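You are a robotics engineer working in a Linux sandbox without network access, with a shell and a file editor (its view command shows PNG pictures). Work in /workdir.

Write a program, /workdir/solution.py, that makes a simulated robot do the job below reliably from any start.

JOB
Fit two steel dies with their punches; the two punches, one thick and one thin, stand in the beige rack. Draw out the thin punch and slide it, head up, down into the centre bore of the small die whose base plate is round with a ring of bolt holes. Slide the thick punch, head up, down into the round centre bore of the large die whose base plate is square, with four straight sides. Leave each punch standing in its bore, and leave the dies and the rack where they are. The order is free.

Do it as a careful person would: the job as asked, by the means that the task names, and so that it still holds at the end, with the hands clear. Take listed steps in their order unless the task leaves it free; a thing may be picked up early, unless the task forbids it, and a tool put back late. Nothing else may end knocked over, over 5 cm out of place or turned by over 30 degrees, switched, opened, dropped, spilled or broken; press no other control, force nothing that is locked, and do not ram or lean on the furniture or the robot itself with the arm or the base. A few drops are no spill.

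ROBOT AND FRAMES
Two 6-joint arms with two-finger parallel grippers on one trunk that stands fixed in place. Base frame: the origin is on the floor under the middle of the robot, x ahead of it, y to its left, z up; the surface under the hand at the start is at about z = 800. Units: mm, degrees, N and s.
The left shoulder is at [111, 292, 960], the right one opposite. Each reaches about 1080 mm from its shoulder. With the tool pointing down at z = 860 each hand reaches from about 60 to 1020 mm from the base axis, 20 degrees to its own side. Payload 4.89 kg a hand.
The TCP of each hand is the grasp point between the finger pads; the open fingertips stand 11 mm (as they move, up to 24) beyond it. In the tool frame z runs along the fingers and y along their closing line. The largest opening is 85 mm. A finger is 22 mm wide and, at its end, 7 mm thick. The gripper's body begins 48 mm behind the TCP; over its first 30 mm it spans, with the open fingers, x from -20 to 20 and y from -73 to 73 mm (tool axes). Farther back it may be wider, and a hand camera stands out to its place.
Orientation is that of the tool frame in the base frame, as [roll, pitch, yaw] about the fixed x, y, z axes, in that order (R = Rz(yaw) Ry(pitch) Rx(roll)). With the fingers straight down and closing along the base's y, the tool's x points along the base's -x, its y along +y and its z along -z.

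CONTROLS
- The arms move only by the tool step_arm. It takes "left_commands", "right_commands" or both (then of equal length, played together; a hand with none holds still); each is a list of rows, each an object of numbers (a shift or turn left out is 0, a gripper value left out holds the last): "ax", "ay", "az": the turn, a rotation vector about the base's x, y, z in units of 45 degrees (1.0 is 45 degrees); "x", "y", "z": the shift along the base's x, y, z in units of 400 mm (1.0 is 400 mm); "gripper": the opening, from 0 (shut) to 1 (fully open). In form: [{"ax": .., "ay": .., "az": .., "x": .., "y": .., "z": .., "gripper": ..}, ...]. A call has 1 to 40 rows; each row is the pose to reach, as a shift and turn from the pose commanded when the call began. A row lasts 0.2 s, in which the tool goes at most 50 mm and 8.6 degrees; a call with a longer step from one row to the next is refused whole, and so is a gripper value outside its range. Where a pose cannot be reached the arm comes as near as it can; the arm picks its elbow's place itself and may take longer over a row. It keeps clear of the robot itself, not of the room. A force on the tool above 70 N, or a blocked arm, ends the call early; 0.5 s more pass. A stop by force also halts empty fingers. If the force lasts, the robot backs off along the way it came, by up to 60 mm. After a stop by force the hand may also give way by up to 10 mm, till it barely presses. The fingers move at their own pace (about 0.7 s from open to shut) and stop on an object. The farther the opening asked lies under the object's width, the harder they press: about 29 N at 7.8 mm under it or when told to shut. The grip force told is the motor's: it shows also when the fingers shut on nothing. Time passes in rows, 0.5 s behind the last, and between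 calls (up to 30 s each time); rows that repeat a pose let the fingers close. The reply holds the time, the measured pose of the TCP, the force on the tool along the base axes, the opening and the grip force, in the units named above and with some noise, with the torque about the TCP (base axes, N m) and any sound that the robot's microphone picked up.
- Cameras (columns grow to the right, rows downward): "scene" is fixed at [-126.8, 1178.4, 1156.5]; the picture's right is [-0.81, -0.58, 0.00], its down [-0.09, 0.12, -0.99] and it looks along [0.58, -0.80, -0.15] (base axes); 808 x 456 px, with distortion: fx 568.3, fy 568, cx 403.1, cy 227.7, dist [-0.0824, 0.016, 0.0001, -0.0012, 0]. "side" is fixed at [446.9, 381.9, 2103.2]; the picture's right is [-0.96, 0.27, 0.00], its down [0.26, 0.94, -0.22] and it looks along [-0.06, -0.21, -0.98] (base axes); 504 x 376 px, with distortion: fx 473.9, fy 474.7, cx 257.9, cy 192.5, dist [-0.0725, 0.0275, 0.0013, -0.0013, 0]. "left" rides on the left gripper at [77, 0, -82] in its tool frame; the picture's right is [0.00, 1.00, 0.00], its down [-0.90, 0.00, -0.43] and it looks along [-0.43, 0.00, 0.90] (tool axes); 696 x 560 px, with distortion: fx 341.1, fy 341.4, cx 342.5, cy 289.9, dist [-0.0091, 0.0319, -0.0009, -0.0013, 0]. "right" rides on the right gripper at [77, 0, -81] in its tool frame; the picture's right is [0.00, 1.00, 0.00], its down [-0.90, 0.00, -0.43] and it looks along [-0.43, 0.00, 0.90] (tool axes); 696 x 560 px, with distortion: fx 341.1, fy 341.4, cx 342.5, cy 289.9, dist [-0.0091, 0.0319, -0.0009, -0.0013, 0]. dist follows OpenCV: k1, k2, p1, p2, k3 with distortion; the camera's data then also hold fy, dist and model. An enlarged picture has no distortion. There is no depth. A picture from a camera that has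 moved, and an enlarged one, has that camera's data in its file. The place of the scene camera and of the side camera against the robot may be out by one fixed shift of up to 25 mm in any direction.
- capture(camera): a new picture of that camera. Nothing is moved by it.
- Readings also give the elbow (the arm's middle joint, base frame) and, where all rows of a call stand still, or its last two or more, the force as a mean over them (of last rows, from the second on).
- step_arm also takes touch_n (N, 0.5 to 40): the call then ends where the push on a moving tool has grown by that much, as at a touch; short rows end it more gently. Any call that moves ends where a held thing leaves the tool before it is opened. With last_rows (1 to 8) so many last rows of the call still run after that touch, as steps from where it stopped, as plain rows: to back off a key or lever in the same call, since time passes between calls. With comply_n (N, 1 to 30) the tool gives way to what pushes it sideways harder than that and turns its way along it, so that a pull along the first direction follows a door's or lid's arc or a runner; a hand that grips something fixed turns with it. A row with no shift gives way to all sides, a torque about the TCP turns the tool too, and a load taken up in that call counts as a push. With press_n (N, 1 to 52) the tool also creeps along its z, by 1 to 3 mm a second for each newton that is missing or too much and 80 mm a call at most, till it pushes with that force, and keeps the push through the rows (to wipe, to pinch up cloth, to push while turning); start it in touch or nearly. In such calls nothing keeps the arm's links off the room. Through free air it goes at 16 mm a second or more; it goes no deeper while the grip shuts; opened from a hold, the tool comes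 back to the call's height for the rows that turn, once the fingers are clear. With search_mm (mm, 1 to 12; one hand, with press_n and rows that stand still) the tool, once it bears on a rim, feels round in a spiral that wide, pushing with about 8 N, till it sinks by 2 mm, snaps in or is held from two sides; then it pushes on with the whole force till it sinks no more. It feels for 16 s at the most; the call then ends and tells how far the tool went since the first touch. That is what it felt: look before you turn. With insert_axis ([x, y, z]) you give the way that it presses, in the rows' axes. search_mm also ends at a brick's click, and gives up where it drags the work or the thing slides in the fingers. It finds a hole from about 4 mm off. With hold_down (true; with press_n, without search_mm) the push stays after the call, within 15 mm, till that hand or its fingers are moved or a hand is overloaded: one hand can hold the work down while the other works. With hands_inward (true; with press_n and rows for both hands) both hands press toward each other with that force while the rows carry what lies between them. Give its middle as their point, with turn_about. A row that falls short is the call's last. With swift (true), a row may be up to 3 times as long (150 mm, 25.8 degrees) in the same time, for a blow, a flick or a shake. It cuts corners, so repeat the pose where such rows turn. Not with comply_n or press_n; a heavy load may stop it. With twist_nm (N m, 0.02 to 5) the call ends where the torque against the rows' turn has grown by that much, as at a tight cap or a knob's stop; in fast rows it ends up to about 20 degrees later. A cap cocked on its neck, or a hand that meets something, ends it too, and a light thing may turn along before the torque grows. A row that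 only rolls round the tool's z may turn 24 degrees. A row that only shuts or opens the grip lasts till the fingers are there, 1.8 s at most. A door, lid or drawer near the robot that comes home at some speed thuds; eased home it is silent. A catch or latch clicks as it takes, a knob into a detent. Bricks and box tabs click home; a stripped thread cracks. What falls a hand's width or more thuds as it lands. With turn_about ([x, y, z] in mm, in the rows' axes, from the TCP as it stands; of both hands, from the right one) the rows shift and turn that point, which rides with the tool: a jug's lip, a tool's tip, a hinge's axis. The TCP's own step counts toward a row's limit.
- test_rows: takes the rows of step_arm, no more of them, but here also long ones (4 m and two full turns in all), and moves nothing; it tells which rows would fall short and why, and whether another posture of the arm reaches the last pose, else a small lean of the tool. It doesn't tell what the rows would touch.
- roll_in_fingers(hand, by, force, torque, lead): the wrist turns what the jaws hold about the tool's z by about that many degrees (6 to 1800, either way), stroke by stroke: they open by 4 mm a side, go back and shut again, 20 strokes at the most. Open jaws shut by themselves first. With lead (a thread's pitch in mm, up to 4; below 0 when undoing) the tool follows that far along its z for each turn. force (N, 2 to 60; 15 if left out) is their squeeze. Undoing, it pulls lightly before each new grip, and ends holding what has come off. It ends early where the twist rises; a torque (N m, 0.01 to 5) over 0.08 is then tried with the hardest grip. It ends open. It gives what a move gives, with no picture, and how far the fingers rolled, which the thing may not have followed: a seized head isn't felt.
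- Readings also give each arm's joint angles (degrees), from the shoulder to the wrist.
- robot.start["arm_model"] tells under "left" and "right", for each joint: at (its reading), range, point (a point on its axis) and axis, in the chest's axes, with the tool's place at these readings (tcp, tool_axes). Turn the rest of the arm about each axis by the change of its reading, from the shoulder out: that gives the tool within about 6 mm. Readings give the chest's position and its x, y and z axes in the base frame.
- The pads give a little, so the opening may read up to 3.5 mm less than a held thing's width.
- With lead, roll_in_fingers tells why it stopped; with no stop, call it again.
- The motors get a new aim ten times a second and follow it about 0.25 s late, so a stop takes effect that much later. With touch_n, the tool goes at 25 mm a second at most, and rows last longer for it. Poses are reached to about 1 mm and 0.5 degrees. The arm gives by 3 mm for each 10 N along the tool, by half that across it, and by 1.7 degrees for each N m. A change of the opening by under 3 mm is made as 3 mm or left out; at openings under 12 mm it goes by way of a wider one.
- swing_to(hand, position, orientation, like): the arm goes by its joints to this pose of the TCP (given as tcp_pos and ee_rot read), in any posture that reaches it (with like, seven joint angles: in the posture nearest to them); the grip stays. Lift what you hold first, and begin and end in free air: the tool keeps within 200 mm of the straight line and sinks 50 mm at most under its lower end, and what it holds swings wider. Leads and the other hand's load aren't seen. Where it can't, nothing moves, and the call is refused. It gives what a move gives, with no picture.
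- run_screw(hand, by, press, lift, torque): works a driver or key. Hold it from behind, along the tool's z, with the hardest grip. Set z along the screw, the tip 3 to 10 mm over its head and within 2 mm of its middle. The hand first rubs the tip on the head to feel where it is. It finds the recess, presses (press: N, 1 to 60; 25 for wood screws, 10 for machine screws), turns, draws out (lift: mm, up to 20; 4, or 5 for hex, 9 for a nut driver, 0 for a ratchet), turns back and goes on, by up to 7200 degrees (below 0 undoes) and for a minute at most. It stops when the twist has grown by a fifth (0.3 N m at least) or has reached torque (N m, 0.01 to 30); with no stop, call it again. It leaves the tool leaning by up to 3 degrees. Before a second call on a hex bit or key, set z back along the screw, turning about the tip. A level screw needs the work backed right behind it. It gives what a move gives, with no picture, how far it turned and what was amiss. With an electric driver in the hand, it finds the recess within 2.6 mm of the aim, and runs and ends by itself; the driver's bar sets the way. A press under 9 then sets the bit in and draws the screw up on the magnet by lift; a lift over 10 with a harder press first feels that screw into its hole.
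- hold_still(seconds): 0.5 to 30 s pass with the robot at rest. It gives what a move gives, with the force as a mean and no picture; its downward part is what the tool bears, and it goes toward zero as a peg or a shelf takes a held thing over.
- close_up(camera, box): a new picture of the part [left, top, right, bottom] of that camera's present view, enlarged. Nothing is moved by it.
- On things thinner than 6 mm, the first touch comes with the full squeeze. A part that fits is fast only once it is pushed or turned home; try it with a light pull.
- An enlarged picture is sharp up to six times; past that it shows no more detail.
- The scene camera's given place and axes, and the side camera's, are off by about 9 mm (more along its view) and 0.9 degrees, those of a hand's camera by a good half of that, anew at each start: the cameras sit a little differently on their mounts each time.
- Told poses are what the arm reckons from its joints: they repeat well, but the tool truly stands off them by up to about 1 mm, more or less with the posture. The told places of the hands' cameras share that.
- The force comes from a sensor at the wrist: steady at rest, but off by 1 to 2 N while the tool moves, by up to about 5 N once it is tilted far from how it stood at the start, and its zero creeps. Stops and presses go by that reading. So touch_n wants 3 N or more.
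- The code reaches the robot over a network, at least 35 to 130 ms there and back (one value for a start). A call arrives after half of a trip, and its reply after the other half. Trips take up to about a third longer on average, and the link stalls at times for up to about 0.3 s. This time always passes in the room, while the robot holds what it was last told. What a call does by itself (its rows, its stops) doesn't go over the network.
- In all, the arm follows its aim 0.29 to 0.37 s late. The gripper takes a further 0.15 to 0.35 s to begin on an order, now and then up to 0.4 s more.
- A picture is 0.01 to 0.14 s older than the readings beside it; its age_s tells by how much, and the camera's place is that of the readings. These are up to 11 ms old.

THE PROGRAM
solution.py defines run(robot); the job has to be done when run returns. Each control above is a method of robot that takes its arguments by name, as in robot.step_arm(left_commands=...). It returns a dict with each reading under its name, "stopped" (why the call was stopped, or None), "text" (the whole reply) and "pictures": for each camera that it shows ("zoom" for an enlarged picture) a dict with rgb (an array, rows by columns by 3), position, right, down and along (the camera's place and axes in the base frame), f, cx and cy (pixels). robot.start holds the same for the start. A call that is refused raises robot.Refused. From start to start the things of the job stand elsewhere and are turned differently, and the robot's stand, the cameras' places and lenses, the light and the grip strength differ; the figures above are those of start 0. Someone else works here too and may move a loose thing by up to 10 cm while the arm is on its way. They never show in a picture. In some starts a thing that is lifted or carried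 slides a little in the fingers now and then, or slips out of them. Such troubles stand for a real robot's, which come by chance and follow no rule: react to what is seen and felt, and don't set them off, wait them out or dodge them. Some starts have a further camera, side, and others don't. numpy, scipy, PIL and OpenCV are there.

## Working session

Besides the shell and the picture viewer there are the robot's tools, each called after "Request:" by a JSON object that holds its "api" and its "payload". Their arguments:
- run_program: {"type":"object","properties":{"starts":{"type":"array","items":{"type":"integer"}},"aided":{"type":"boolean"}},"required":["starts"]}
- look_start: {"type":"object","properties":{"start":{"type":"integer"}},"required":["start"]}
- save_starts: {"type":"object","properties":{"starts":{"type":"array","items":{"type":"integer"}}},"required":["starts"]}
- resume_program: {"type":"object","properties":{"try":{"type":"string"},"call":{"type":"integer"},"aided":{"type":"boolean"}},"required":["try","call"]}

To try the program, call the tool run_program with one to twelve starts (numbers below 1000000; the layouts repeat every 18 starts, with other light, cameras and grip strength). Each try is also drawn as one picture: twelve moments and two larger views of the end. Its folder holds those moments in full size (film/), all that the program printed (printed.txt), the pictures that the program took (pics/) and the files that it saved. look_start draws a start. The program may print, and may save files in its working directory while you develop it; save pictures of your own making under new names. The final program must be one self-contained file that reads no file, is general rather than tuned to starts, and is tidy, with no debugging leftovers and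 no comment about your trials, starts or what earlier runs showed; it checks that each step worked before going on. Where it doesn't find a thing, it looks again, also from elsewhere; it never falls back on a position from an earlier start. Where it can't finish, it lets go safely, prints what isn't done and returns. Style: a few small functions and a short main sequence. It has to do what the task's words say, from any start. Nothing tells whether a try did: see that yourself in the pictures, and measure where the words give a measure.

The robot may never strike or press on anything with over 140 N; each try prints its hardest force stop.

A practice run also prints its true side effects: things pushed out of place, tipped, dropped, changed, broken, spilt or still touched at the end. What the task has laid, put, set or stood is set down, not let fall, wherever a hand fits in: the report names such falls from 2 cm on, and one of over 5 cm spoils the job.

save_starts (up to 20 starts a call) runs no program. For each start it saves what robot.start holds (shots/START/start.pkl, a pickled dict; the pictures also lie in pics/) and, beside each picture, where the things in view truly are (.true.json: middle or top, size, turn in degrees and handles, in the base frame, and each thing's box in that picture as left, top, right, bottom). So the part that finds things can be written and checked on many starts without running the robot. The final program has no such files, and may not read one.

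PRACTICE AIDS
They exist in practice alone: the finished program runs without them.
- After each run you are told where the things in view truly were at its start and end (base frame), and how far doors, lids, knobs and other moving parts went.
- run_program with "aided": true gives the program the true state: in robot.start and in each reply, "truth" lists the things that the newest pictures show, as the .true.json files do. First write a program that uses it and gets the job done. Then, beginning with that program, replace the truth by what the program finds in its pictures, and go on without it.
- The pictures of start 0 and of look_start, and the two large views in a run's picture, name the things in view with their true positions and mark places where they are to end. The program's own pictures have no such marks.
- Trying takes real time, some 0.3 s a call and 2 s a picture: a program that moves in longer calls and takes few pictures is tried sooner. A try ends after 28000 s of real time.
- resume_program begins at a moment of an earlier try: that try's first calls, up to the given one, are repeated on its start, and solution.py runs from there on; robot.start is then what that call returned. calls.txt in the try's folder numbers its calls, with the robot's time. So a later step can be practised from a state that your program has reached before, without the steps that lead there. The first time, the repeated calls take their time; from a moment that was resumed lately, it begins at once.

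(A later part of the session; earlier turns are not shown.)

```bash
cd /workdir; cut -c1-230 runs/006_start100/log.txt
```

```text
1 t 2.2 r {} [379.8, -459.6, 1169.4] [180.0, 0.1, -179.9] F [0.5, -0.1, 0.3] w 85.2 0.1 
2 t 4.4 l {} [524.3, 196.3, 1132.4] [180.0, -0.1, 179.9] F [0.0, -1.4, 0.1] w 40.3 0.1 
3 t 6.2 l {} [399.7, 120.0, 1170.2] [180.0, 0.0, 179.9] F [-0.1, -0.5, -0.6] w 40.3 0.1 
4 capture  [('thin ', [462.0, -180.0, 853.0], 0), ('thick', [498.0, -180.0, 853.0], 0)]
    find_dies [([420.0, 116.0], 1.0), ([614.0, 122.0], 0.64), ([566.0, 122.0], 0.6)]
5 t 8.8 l {} [490.0, 115.8, 1030.0] [180.0, -0.2, 179.9] F [-0.7, -0.2, -0.5] w 40.3 0.1 
6 close_up [202, 0, 481, 268] [('thin ', [462.0, -180.0, 853.0], 0), ('thick', [498.0, -180.0, 853.0], 0)]
    find_dies [([420.0, 115.0], 1.0), ([394.0, 90.0], 0.46), ([455.0, 105.0], 0.37)]
7 t 10.3 l {} [419.8, 114.8, 1043.4] [180.0, 0.0, 179.9] F [-0.1, -1.0, -0.1] w 40.3 0.1 
8 close_up [304, 189, 380, 264] [('thin ', [462.0, -180.0, 853.0], 0), ('thick', [498.0, -180.0, 853.0], 0)]
    fit_mount (array([420.18, 115.14, 844.  ]), array([ 0., -0.,  0., -0.,  0.,  0.]), np.int64(1))
9 t 12.1 l {} [480.0, 115.1, 944.0] [180.0, -0.1, 179.9] F [-0.2, -0.2, 0.7] w 40.3 0.0 
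10 close_up [278, 91, 405, 227] [('thin ', [462.0, -180.0, 853.0], 0), ('thick', [498.0, -180.0, 853.0], 0)]
    fit_mount (array([420.56, 114.76, 843.79]), array([ 0.  ,  0.25, -1.71, -0.07, -0.08,  0.01]), np.int64(2))
11 t 13.7 l {} [420.7, 115.0, 943.9] [180.0, 0.0, 179.9] F [0.2, -1.4, -0.2] w 40.3 0.0 
12 close_up [287, 219, 396, 321] [('thin ', [462.0, -180.0, 853.0], 0), ('thick', [498.0, -180.0, 853.0], 0)]
    fit_mount (array([420.73, 114.72, 843.84]), array([ 0.  ,  0.2 , -1.34, -0.1 , -0.08, -0.02]), np.int64(3))
13 t 16.8 l {} [420.9, 115.0, 943.8] [179.8, 0.0, -110.0] F [0.3, -0.8, -0.2] w 40.3 0.1 
14 close_up [286, 218, 396, 320] [('thin ', [462.0, -180.0, 853.0], 0), ('thick', [498.0, -180.0, 853.0], 0)]
    fit_mount (array([418.99, 115.01, 843.83]), array([ 0.27, -0.79, -2.94, -0.02, -0.08, -0.01]), np.int64(4))
15 t 20.0 l {} [447.3, 114.7, 951.9] [179.8, -24.9, -179.9] F [1.4, -0.3, 0.4] w 40.3 0.1 
16 close_up [291, 248, 392, 348] [('thin ', [462.0, -180.0, 853.0], 0), ('thick', [498.0, -180.0, 853.0], 0)]
    fit_mount (array([418.88, 114.92, 843.28]), array([ 0.33, -1.62, -1.77, -0.09, -0.06, -0.2 ]), np.int64(5))
17 t 23.3 l {} [419.1, 114.8, 943.6] [-179.8, -0.1, 110.1] F [-0.3, -0.8, -0.9] w 40.3 0.1 
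18 close_up [287, 222, 397, 323] [('thin ', [462.0, -180.0, 853.0], 0), ('thick', [498.0, -180.0, 853.0], 0)]
    fit_mount (array([418.98, 115.  , 842.68]), array([ 0.29, -1.26, -1.93, -0.01, -0.05, -0.14]), np.int64(6))
19 t 26.6 l {} [418.8, 68.4, 942.6] [155.2, 0.3, 179.9] F [-0.2, -1.5, 0.0] w 40.3 0.1 
20 close_up [291, 217, 387, 315] [('thin ', [462.0, -180.0, 853.0], 0), ('thick', [498.0, -180.0, 853.0], 0)]
    fit_mount (array([418.96, 115.03, 843.4 ]), array([ 0.27, -1.32, -2.02, -0.06, -0.05, -0.12]), np.int64(7))
21 t 29.0 l {} [372.6, 115.1, 942.8] [180.0, 25.1, -179.7] F [-1.7, -1.0, -0.3] w 40.3 0.0 
22 close_up [288, 229, 393, 301] [('thin ', [462.0, -180.0, 853.0], 0), ('thick', [498.0, -180.0, 853.0], 0)]
    fit_mount (array([419.01, 115.03, 843.09]), array([ 0.28, -1.17, -2.08, -0.03, -0.05, -0.12]), np.int64(8))
23 t 31.4 l {} [418.4, 161.2, 942.9] [-154.9, -0.1, 179.9] F [0.2, -0.7, -0.5] w 40.3 0.1 
24 close_up [298, 219, 393, 317] [('thin ', [462.0, -180.0, 853.0], 0), ('thick', [498.0, -180.0, 853.0], 0)]
    fit_mount (array([419.01, 114.95, 843.43]), array([ 0.27, -1.19, -2.09, -0.05, -0.04, -0.18]), np.int64(9))
25 t 33.6 l {} [419.1, 174.9, 963.7] [179.8, 0.2, 179.8] F [-0.2, -1.3, -0.5] w 40.3 0.0 
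26 close_up [196, 212, 297, 307] [('thin ', [462.0, -180.0, 853.0], 0), ('thick', [498.0, -180.0, 853.0], 0)]
    fit_mount (array([419.01, 114.92, 843.42]), array([ 0.3 , -1.2 , -2.09, -0.06, -0.05, -0.28]), np.int64(10))
    fit_mount (array([419.05, 115.  , 843.42]), array([ 0.32, -1.09, -2.13, -0.04, -0.04, -0.26]), np.int64(10))
27 t 35.9 l {} [419.1, 175.0, 1029.5] [179.9, 0.2, 179.8] F [-0.8, -0.3, -0.3] w 40.3 0.1 
28 t 37.8 l {} [400.2, 119.8, 1170.1] [-179.8, 0.0, -179.8] F [-0.3, -1.4, -1.6] w 40.3 0.0 
29 capture  [('thin ', [462.0, -180.0, 853.0], 0), ('thick', [498.0, -180.0, 853.0], 0)]
    find_racks [([475.9, -165.1], 0.8), ([476.5, -167.0], 0.78), ([476.5, -164.0], 0.69)]
30 t 40.6 l {} [545.1, -165.1, 1028.8] [180.0, -0.1, 180.0] F [-0.5, -0.2, 0.1] w 40.3 0.0 
31 close_up [207, 0, 476, 266] [('thin ', [462.0, -180.0, 853.0], 0), ('thick', [498.0, -180.0, 853.0], 0)]
    find_racks [([478.9, -179.6], 0.99), ([479.4, -180.1], 0.98), ([478.9, -179.6], 0.97)]
32 t 42.0 l {} [549.0, -179.4, 1029.1] [-180.0, -0.1, 179.8] F [-0.2, -0.3, 0.6] w 40.3 0.1 
33 close_up [207, 0, 476, 265] [('thin ', [462.0, -180.0, 853.0], 0), ('thick', [498.0, -180.0, 853.0], 0)]
    find_racks [([478.9, -180.1], 0.99), ([478.9, -179.6], 0.99), ([478.9, -179.1], 0.97)]
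    find_head (array([ 460.98, -180.12,  900.42]), np.float64(1.0))
34 t 43.7 l {} [460.8, -180.3, 940.8] [-180.0, -0.1, 179.8] F [-0.4, -0.4, 0.1] w 40.3 0.0 
35 capture  [('thin ', [462.0, -180.0, 853.0], 0), ('thick', [498.0, -180.0, 853.0], 0)]
    in_place (np.True_, array([0.87, 0.86, 0.87, 0.82], dtype=float32))
36 t 47.5 l {'touch_n': 8} [460.9, -180.2, 874.9] [-180.0, -0.1, 179.8] F [-0.3, -0.3, 0.0] w 40.3 0.0 
37 t 49.8 l {} [460.9, -180.2, 874.9] [180.0, -0.1, -179.7] F [0.0, -0.2, -0.2] w 9.1 31.5 
38 t 52.6 l {'touch_n': 15} [460.9, -180.1, 915.8] [180.0, -0.1, -179.7] F [-0.2, -0.4, -1.5] w 9.1 32.2 
39 t 54.6 l {} [460.9, -180.1, 1029.1] [179.9, -0.2, -179.7] F [-0.3, -1.0, -0.9] w 9.1 32.4 
40 t 57.0 l {} [489.9, 115.6, 1029.3] [-180.0, -0.1, 179.9] F [-0.3, -0.6, -0.4] w 9.1 32.1 
41 close_up [202, 0, 480, 269] [('thin ', [491.0, 116.0, 1006.0], 0), ('thick', [498.0, -180.0, 853.0], 0)]
    find_dies [([419.0, 115.0], 1.0), ([392.0, 89.0], 0.42), ([454.0, 105.0], 0.38)]
42 t 58.8 l {} [419.3, 115.0, 945.9] [-180.0, -0.1, 179.8] F [0.0, -0.8, -0.1] w 9.1 32.3 
43 close_up [299, 233, 384, 311] [('thin ', [420.0, 115.0, 922.0], 0), ('thick', [498.0, -180.0, 853.0], 0)]
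    fit_bore (array([419.35, 115.  , 843.42]), np.float64(1.0))
44 t 60.2 l {} [419.5, 114.8, 919.3] [179.9, 0.2, -179.7] F [0.4, 0.1, 0.1] w 9.1 32.1 
45 t 61.8 l {'touch_n': 5} [419.9, 114.9, 915.1] [179.9, 0.2, -179.7] F [0.2, -0.3, 0.1] w 9.1 31.8 STOP stopped in row 5 (left hand): the force on the tool changed by as much as was asked; the commanded pose now li
46 t 69.7 l {'press_n': 10, 'search_mm': 5} [418.6, 113.9, 871.1] [179.2, 0.2, -179.9] F [0.6, -0.9, 1.9] w 9.1 32.8 STOP stopped in row 3 (left hand): it sank and bears again, or is held from two sides; the commanded pose is now 
47 t 72.1 l {} [418.6, 114.0, 871.1] [179.2, 0.2, -179.9] F [0.0, -0.4, 0.5] w 40.3 0.1 
48 t 73.9 l {} [419.4, 115.0, 943.4] [-179.7, 0.3, -179.9] F [-0.6, -1.7, -0.8] w 40.3 0.1 
49 capture  [('thin ', [420.0, 115.0, 847.0], 0), ('thick', [498.0, -180.0, 853.0], 0)]
    in_place (np.True_, array([0.96, 0.91, 0.97, 0.97, 0.33, 0.39], dtype=float32))
50 t 76.3 l {} [419.4, 115.0, 943.5] [-179.7, 0.3, -179.9] F [-0.8, -1.6, -1.1] w 0.0 23.0 
51 t 80.0 l {'touch_n': 4} [419.3, 114.6, 918.4] [-179.7, 0.3, -179.9] F [0.2, -0.8, -0.5] w 0.0 22.8 STOP stopped in row 15 (left hand): the force on the tool changed by as much as was asked; the commanded pose now l
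52 t 82.0 l {} [419.3, 115.3, 1029.3] [-179.7, 0.3, -179.9] F [0.1, 0.0, -0.7] w 0.0 22.7 
53 t 84.2 l {} [419.3, 115.3, 1029.3] [-179.7, 0.3, -179.9] F [0.2, -0.1, -0.6] w 40.1 0.0 
54 t 86.0 l {} [399.7, 120.7, 1170.0] [179.8, -0.2, -179.9] F [0.5, -0.1, -0.3] w 40.1 0.0 
55 capture  [('thin ', [420.0, 115.0, 847.0], 0), ('thick', [498.0, -180.0, 853.0], 0)]
    find_dies [([605.0, 123.0], 0.99), ([778.0, 87.0], 0.48), ([590.0, 39.0], 0.46)]
56 t 89.1 l {} [675.3, 123.1, 1028.9] [179.8, -0.2, -179.9] F [0.0, -0.8, -0.3] w 40.1 0.0 
57 close_up [196, 0, 486, 274] [('thin ', [420.0, 115.0, 847.0], 0), ('thick', [498.0, -180.0, 853.0], 0)]
    find_dies [([607.0, 122.0], 1.0), ([646.0, 101.0], 0.35), ([616.0, 165.0], 0.22)]
58 t 91.7 l {} [399.8, 120.5, 1170.1] [179.8, -0.1, -179.9] F [0.0, -0.3, -0.2] w 40.1 0.1 
59 capture  [('thin ', [420.0, 115.0, 847.0], 0), ('thick', [498.0, -180.0, 853.0], 0)]
    find_racks [([476.5, -167.0], 0.79), ([475.6, -162.6], 0.77), ([476.5, -163.5], 0.69)]
60 t 94.5 l {} [546.6, -167.6, 1029.0] [179.7, -0.1, 179.6] F [-1.0, -0.9, 0.4] w 40.1 0.1 
61 close_up [206, 0, 475, 265] [('thin ', [420.0, 115.0, 847.0], 0), ('thick', [498.0, -180.0, 853.0], 0)]
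    find_racks [([479.0, -180.0], 0.99), ([479.0, -180.0], 0.98), ([479.5, -179.5], 0.97)]
62 t 95.9 l {} [549.3, -179.6, 1029.3] [180.0, -0.1, 179.9] F [-0.8, 0.5, -1.0] w 40.1 0.0 
63 close_up [207, 0, 476, 265] [('thin ', [420.0, 115.0, 847.0], 0), ('thick', [498.0, -180.0, 853.0], 0)]
    find_racks [([479.5, -180.5], 0.99), ([479.5, -180.0], 0.98), ([479.5, -180.5], 0.96)]
    find_head (array([ 497.22, -180.46,  900.42]), np.float64(1.0))
64 t 97.7 l {} [497.6, -180.0, 940.5] [-179.9, -0.1, 179.9] F [-0.1, -0.6, 0.7] w 40.1 0.0 
65 capture  [('thin ', [420.0, 115.0, 847.0], 0), ('thick', [498.0, -180.0, 853.0], 0)]
    in_place (np.True_, array([0.9 , 0.88, 0.85, 0.84], dtype=float32))
66 t 101.5 l {'touch_n': 8} [497.5, -180.5, 874.4] [-179.9, -0.1, 179.9] F [-0.7, -0.9, -0.7] w 40.1 0.0 
67 t 103.7 l {} [497.5, -180.5, 874.3] [-179.9, -0.1, 179.9] F [-1.0, -1.1, -0.8] w 12.0 32.4 
68 t 106.5 l {'touch_n': 15} [497.3, -180.2, 915.6] [-179.9, -0.1, 179.9] F [-0.5, -0.9, -1.9] w 12.0 31.5 
69 t 108.5 l {} [496.5, -180.5, 1029.7] [-179.9, -0.2, 179.9] F [-0.8, -1.2, -1.5] w 12.0 31.9 
70 t 111.1 l {} [676.7, 121.5, 1029.2] [179.9, 0.3, 179.9] F [-0.5, -1.2, -0.2] w 12.0 32.1 
71 close_up [197, 0, 487, 273] [('thin ', [420.0, 115.0, 847.0], 0), ('thick', [677.0, 122.0, 1005.0], 0)]
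    find_dies [([607.0, 122.0], 1.0), ([645.0, 101.0], 0.35), ([647.0, 115.0], 0.23)]
72 t 112.9 l {} [606.9, 122.6, 957.9] [179.9, 0.3, 179.9] F [0.0, -0.7, -0.6] w 12.0 32.4 
73 close_up [298, 232, 382, 311] [('thin ', [420.0, 115.0, 847.0], 0), ('thick', [607.0, 123.0, 934.0], 0)]
    fit_bore (array([607.08, 121.65, 855.42]), np.float64(1.0))
74 t 114.4 l {} [607.0, 121.6, 930.7] [179.9, 0.3, 179.9] F [-0.2, 0.0, -0.3] w 12.0 32.4 
75 t 117.0 l {'touch_n': 5} [607.4, 121.5, 915.6] [179.9, -0.2, 179.9] F [-0.8, -0.2, -1.3] w 12.0 32.4 
76 capture  [('thin ', [420.0, 115.0, 847.0], 0), ('thick', [608.0, 122.0, 892.0], 0)]
    in_place (np.True_, array([0.9 , 0.92, 0.94, 0.92, 0.95, 0.97, 0.59], dtype=float32))
77 t 119.9 l {'touch_n': 6} [607.5, 121.6, 881.5] [179.9, -0.2, 179.9] F [0.1, -0.7, -1.5] w 12.0 32.3 
78 t 122.2 l {} [607.5, 121.6, 881.5] [179.9, -0.2, 179.9] F [0.1, -0.7, -0.6] w 40.8 0.1 
79 t 124.0 l {} [607.4, 121.8, 943.3] [179.9, -0.1, -179.6] F [-0.6, -0.3, -0.4] w 40.8 0.1 
80 capture  [('thin ', [420.0, 115.0, 847.0], 0), ('thick', [608.0, 122.0, 847.0], 0)]
    in_place (np.True_, array([0.91, 0.87, 0.94, 0.92, 0.94, 0.97, 0.  ], dtype=float32))
81 t 126.8 l {} [607.5, 121.8, 943.3] [179.9, -0.1, -179.6] F [-0.7, -0.7, -0.7] w 0.0 21.9 
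82 t 130.5 l {'touch_n': 4} [607.5, 121.6, 918.1] [179.9, -0.1, -179.6] F [-0.2, 1.0, 0.7] w 0.0 22.7 STOP stopped in row 15 (left hand): the force on the tool changed by as much as was asked; the commanded pose now l
83 t 132.5 l {} [607.2, 121.5, 1029.6] [179.9, -0.1, -179.6] F [0.1, -0.9, 0.0] w 0.0 21.6 
```

View /workdir/runs/006_start100/film.png

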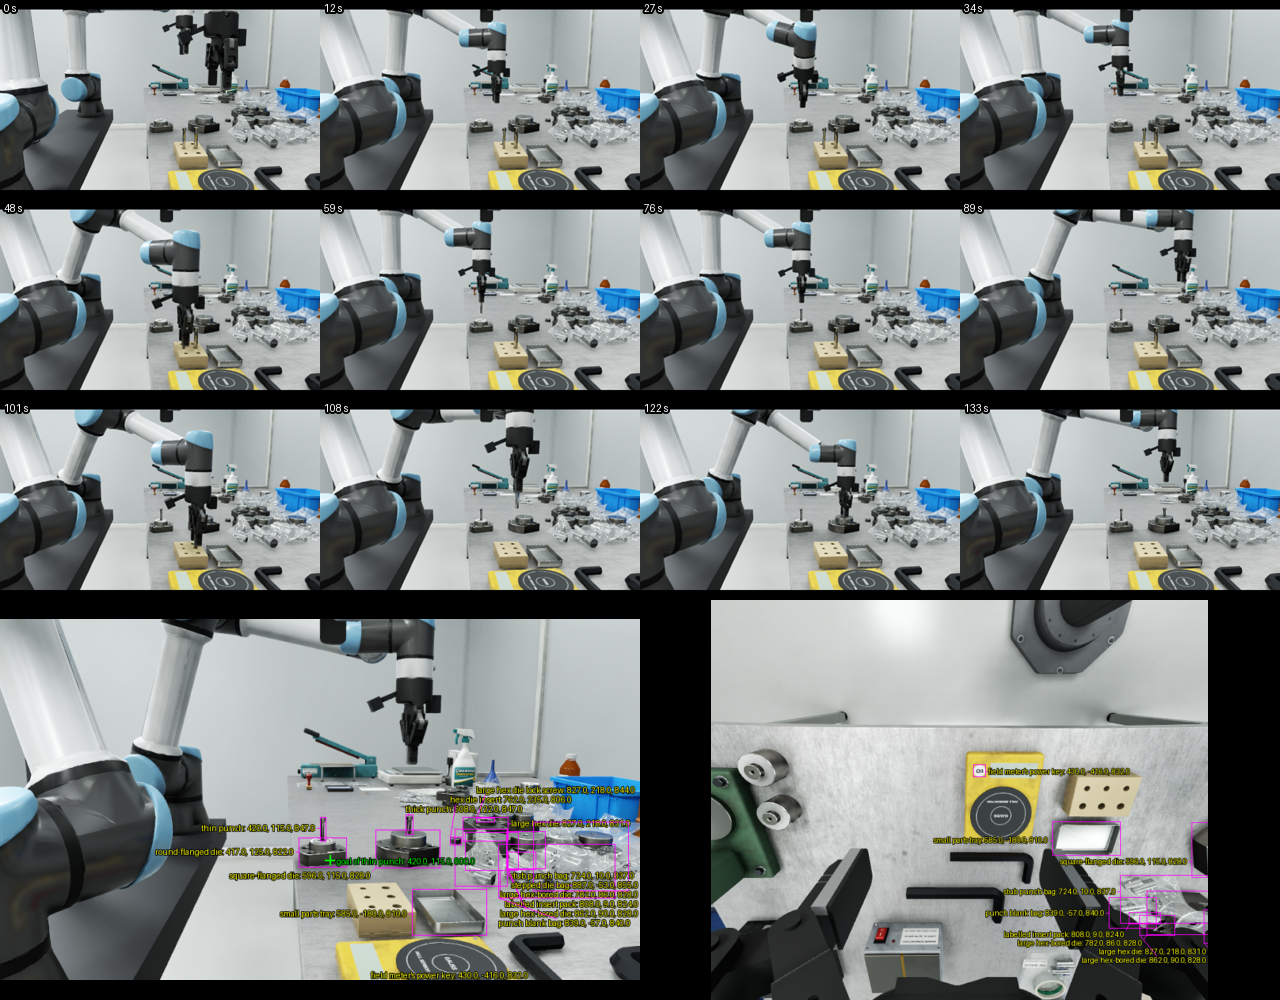

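```bash
cd /workdir; cat > summ.py <<'E'
import sys,glob,re,ast
for d in sorted(glob.glob(f'runs/{sys.argv[1]}_*')):
    L=open(d+'/log.txt').read().splitlines()
    stops=[l for l in L if 'STOP' in l]
    srch=[l for l in L if 'search_mm' in l]
    hov=[]
    for i,l in enumerate(L):
        if l.startswith('    fit_bore') and 'close_up' in L[i-1]:
            tcp=ast.literal_eval(re.search(r'\} (\[.*?\])',L[i-2]).group(1))
            T=ast.literal_eval(L[i-1][L[i-1].index('] [')+2:])
            for n,c,t in T:
                if c[2]>880: hov.append((n,round(c[0]-tcp[0],1),round(c[1]-tcp[1],1),round(tcp[2]-c[2]+47.5,1),t))
    m=[l for l in L if 'fit_mount' in l]
    print(d[5:],'srch',len(srch),'hover',hov,'agree',re.findall(r'int64\((\d+)',m[-1]) if m else None,'|',open(d+'/printed.txt').read().count('stands in'),[l for l in open(d+'/printed.txt').read().splitlines() if 'stands in' not in l])
E
python summ.py 006
```

```text
006_start100 srch 1 hover [('thin ', 0.7, 0.0, 71.4, 0), ('thick', 0.1, 0.4, 71.4, 0)] agree ['10'] | 2 []
006_start101 srch 1 hover [('thin ', -0.4, 0.3, 71.2, 0), ('thick', 0.4, 0.3, 71.7, 0)] agree ['10'] | 2 []
006_start102 srch 1 hover [('thin ', 0.3, -0.1, 68.4, 0), ('thick', -0.2, 0.0, 71.1, 0)] agree ['10'] | 2 []
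```

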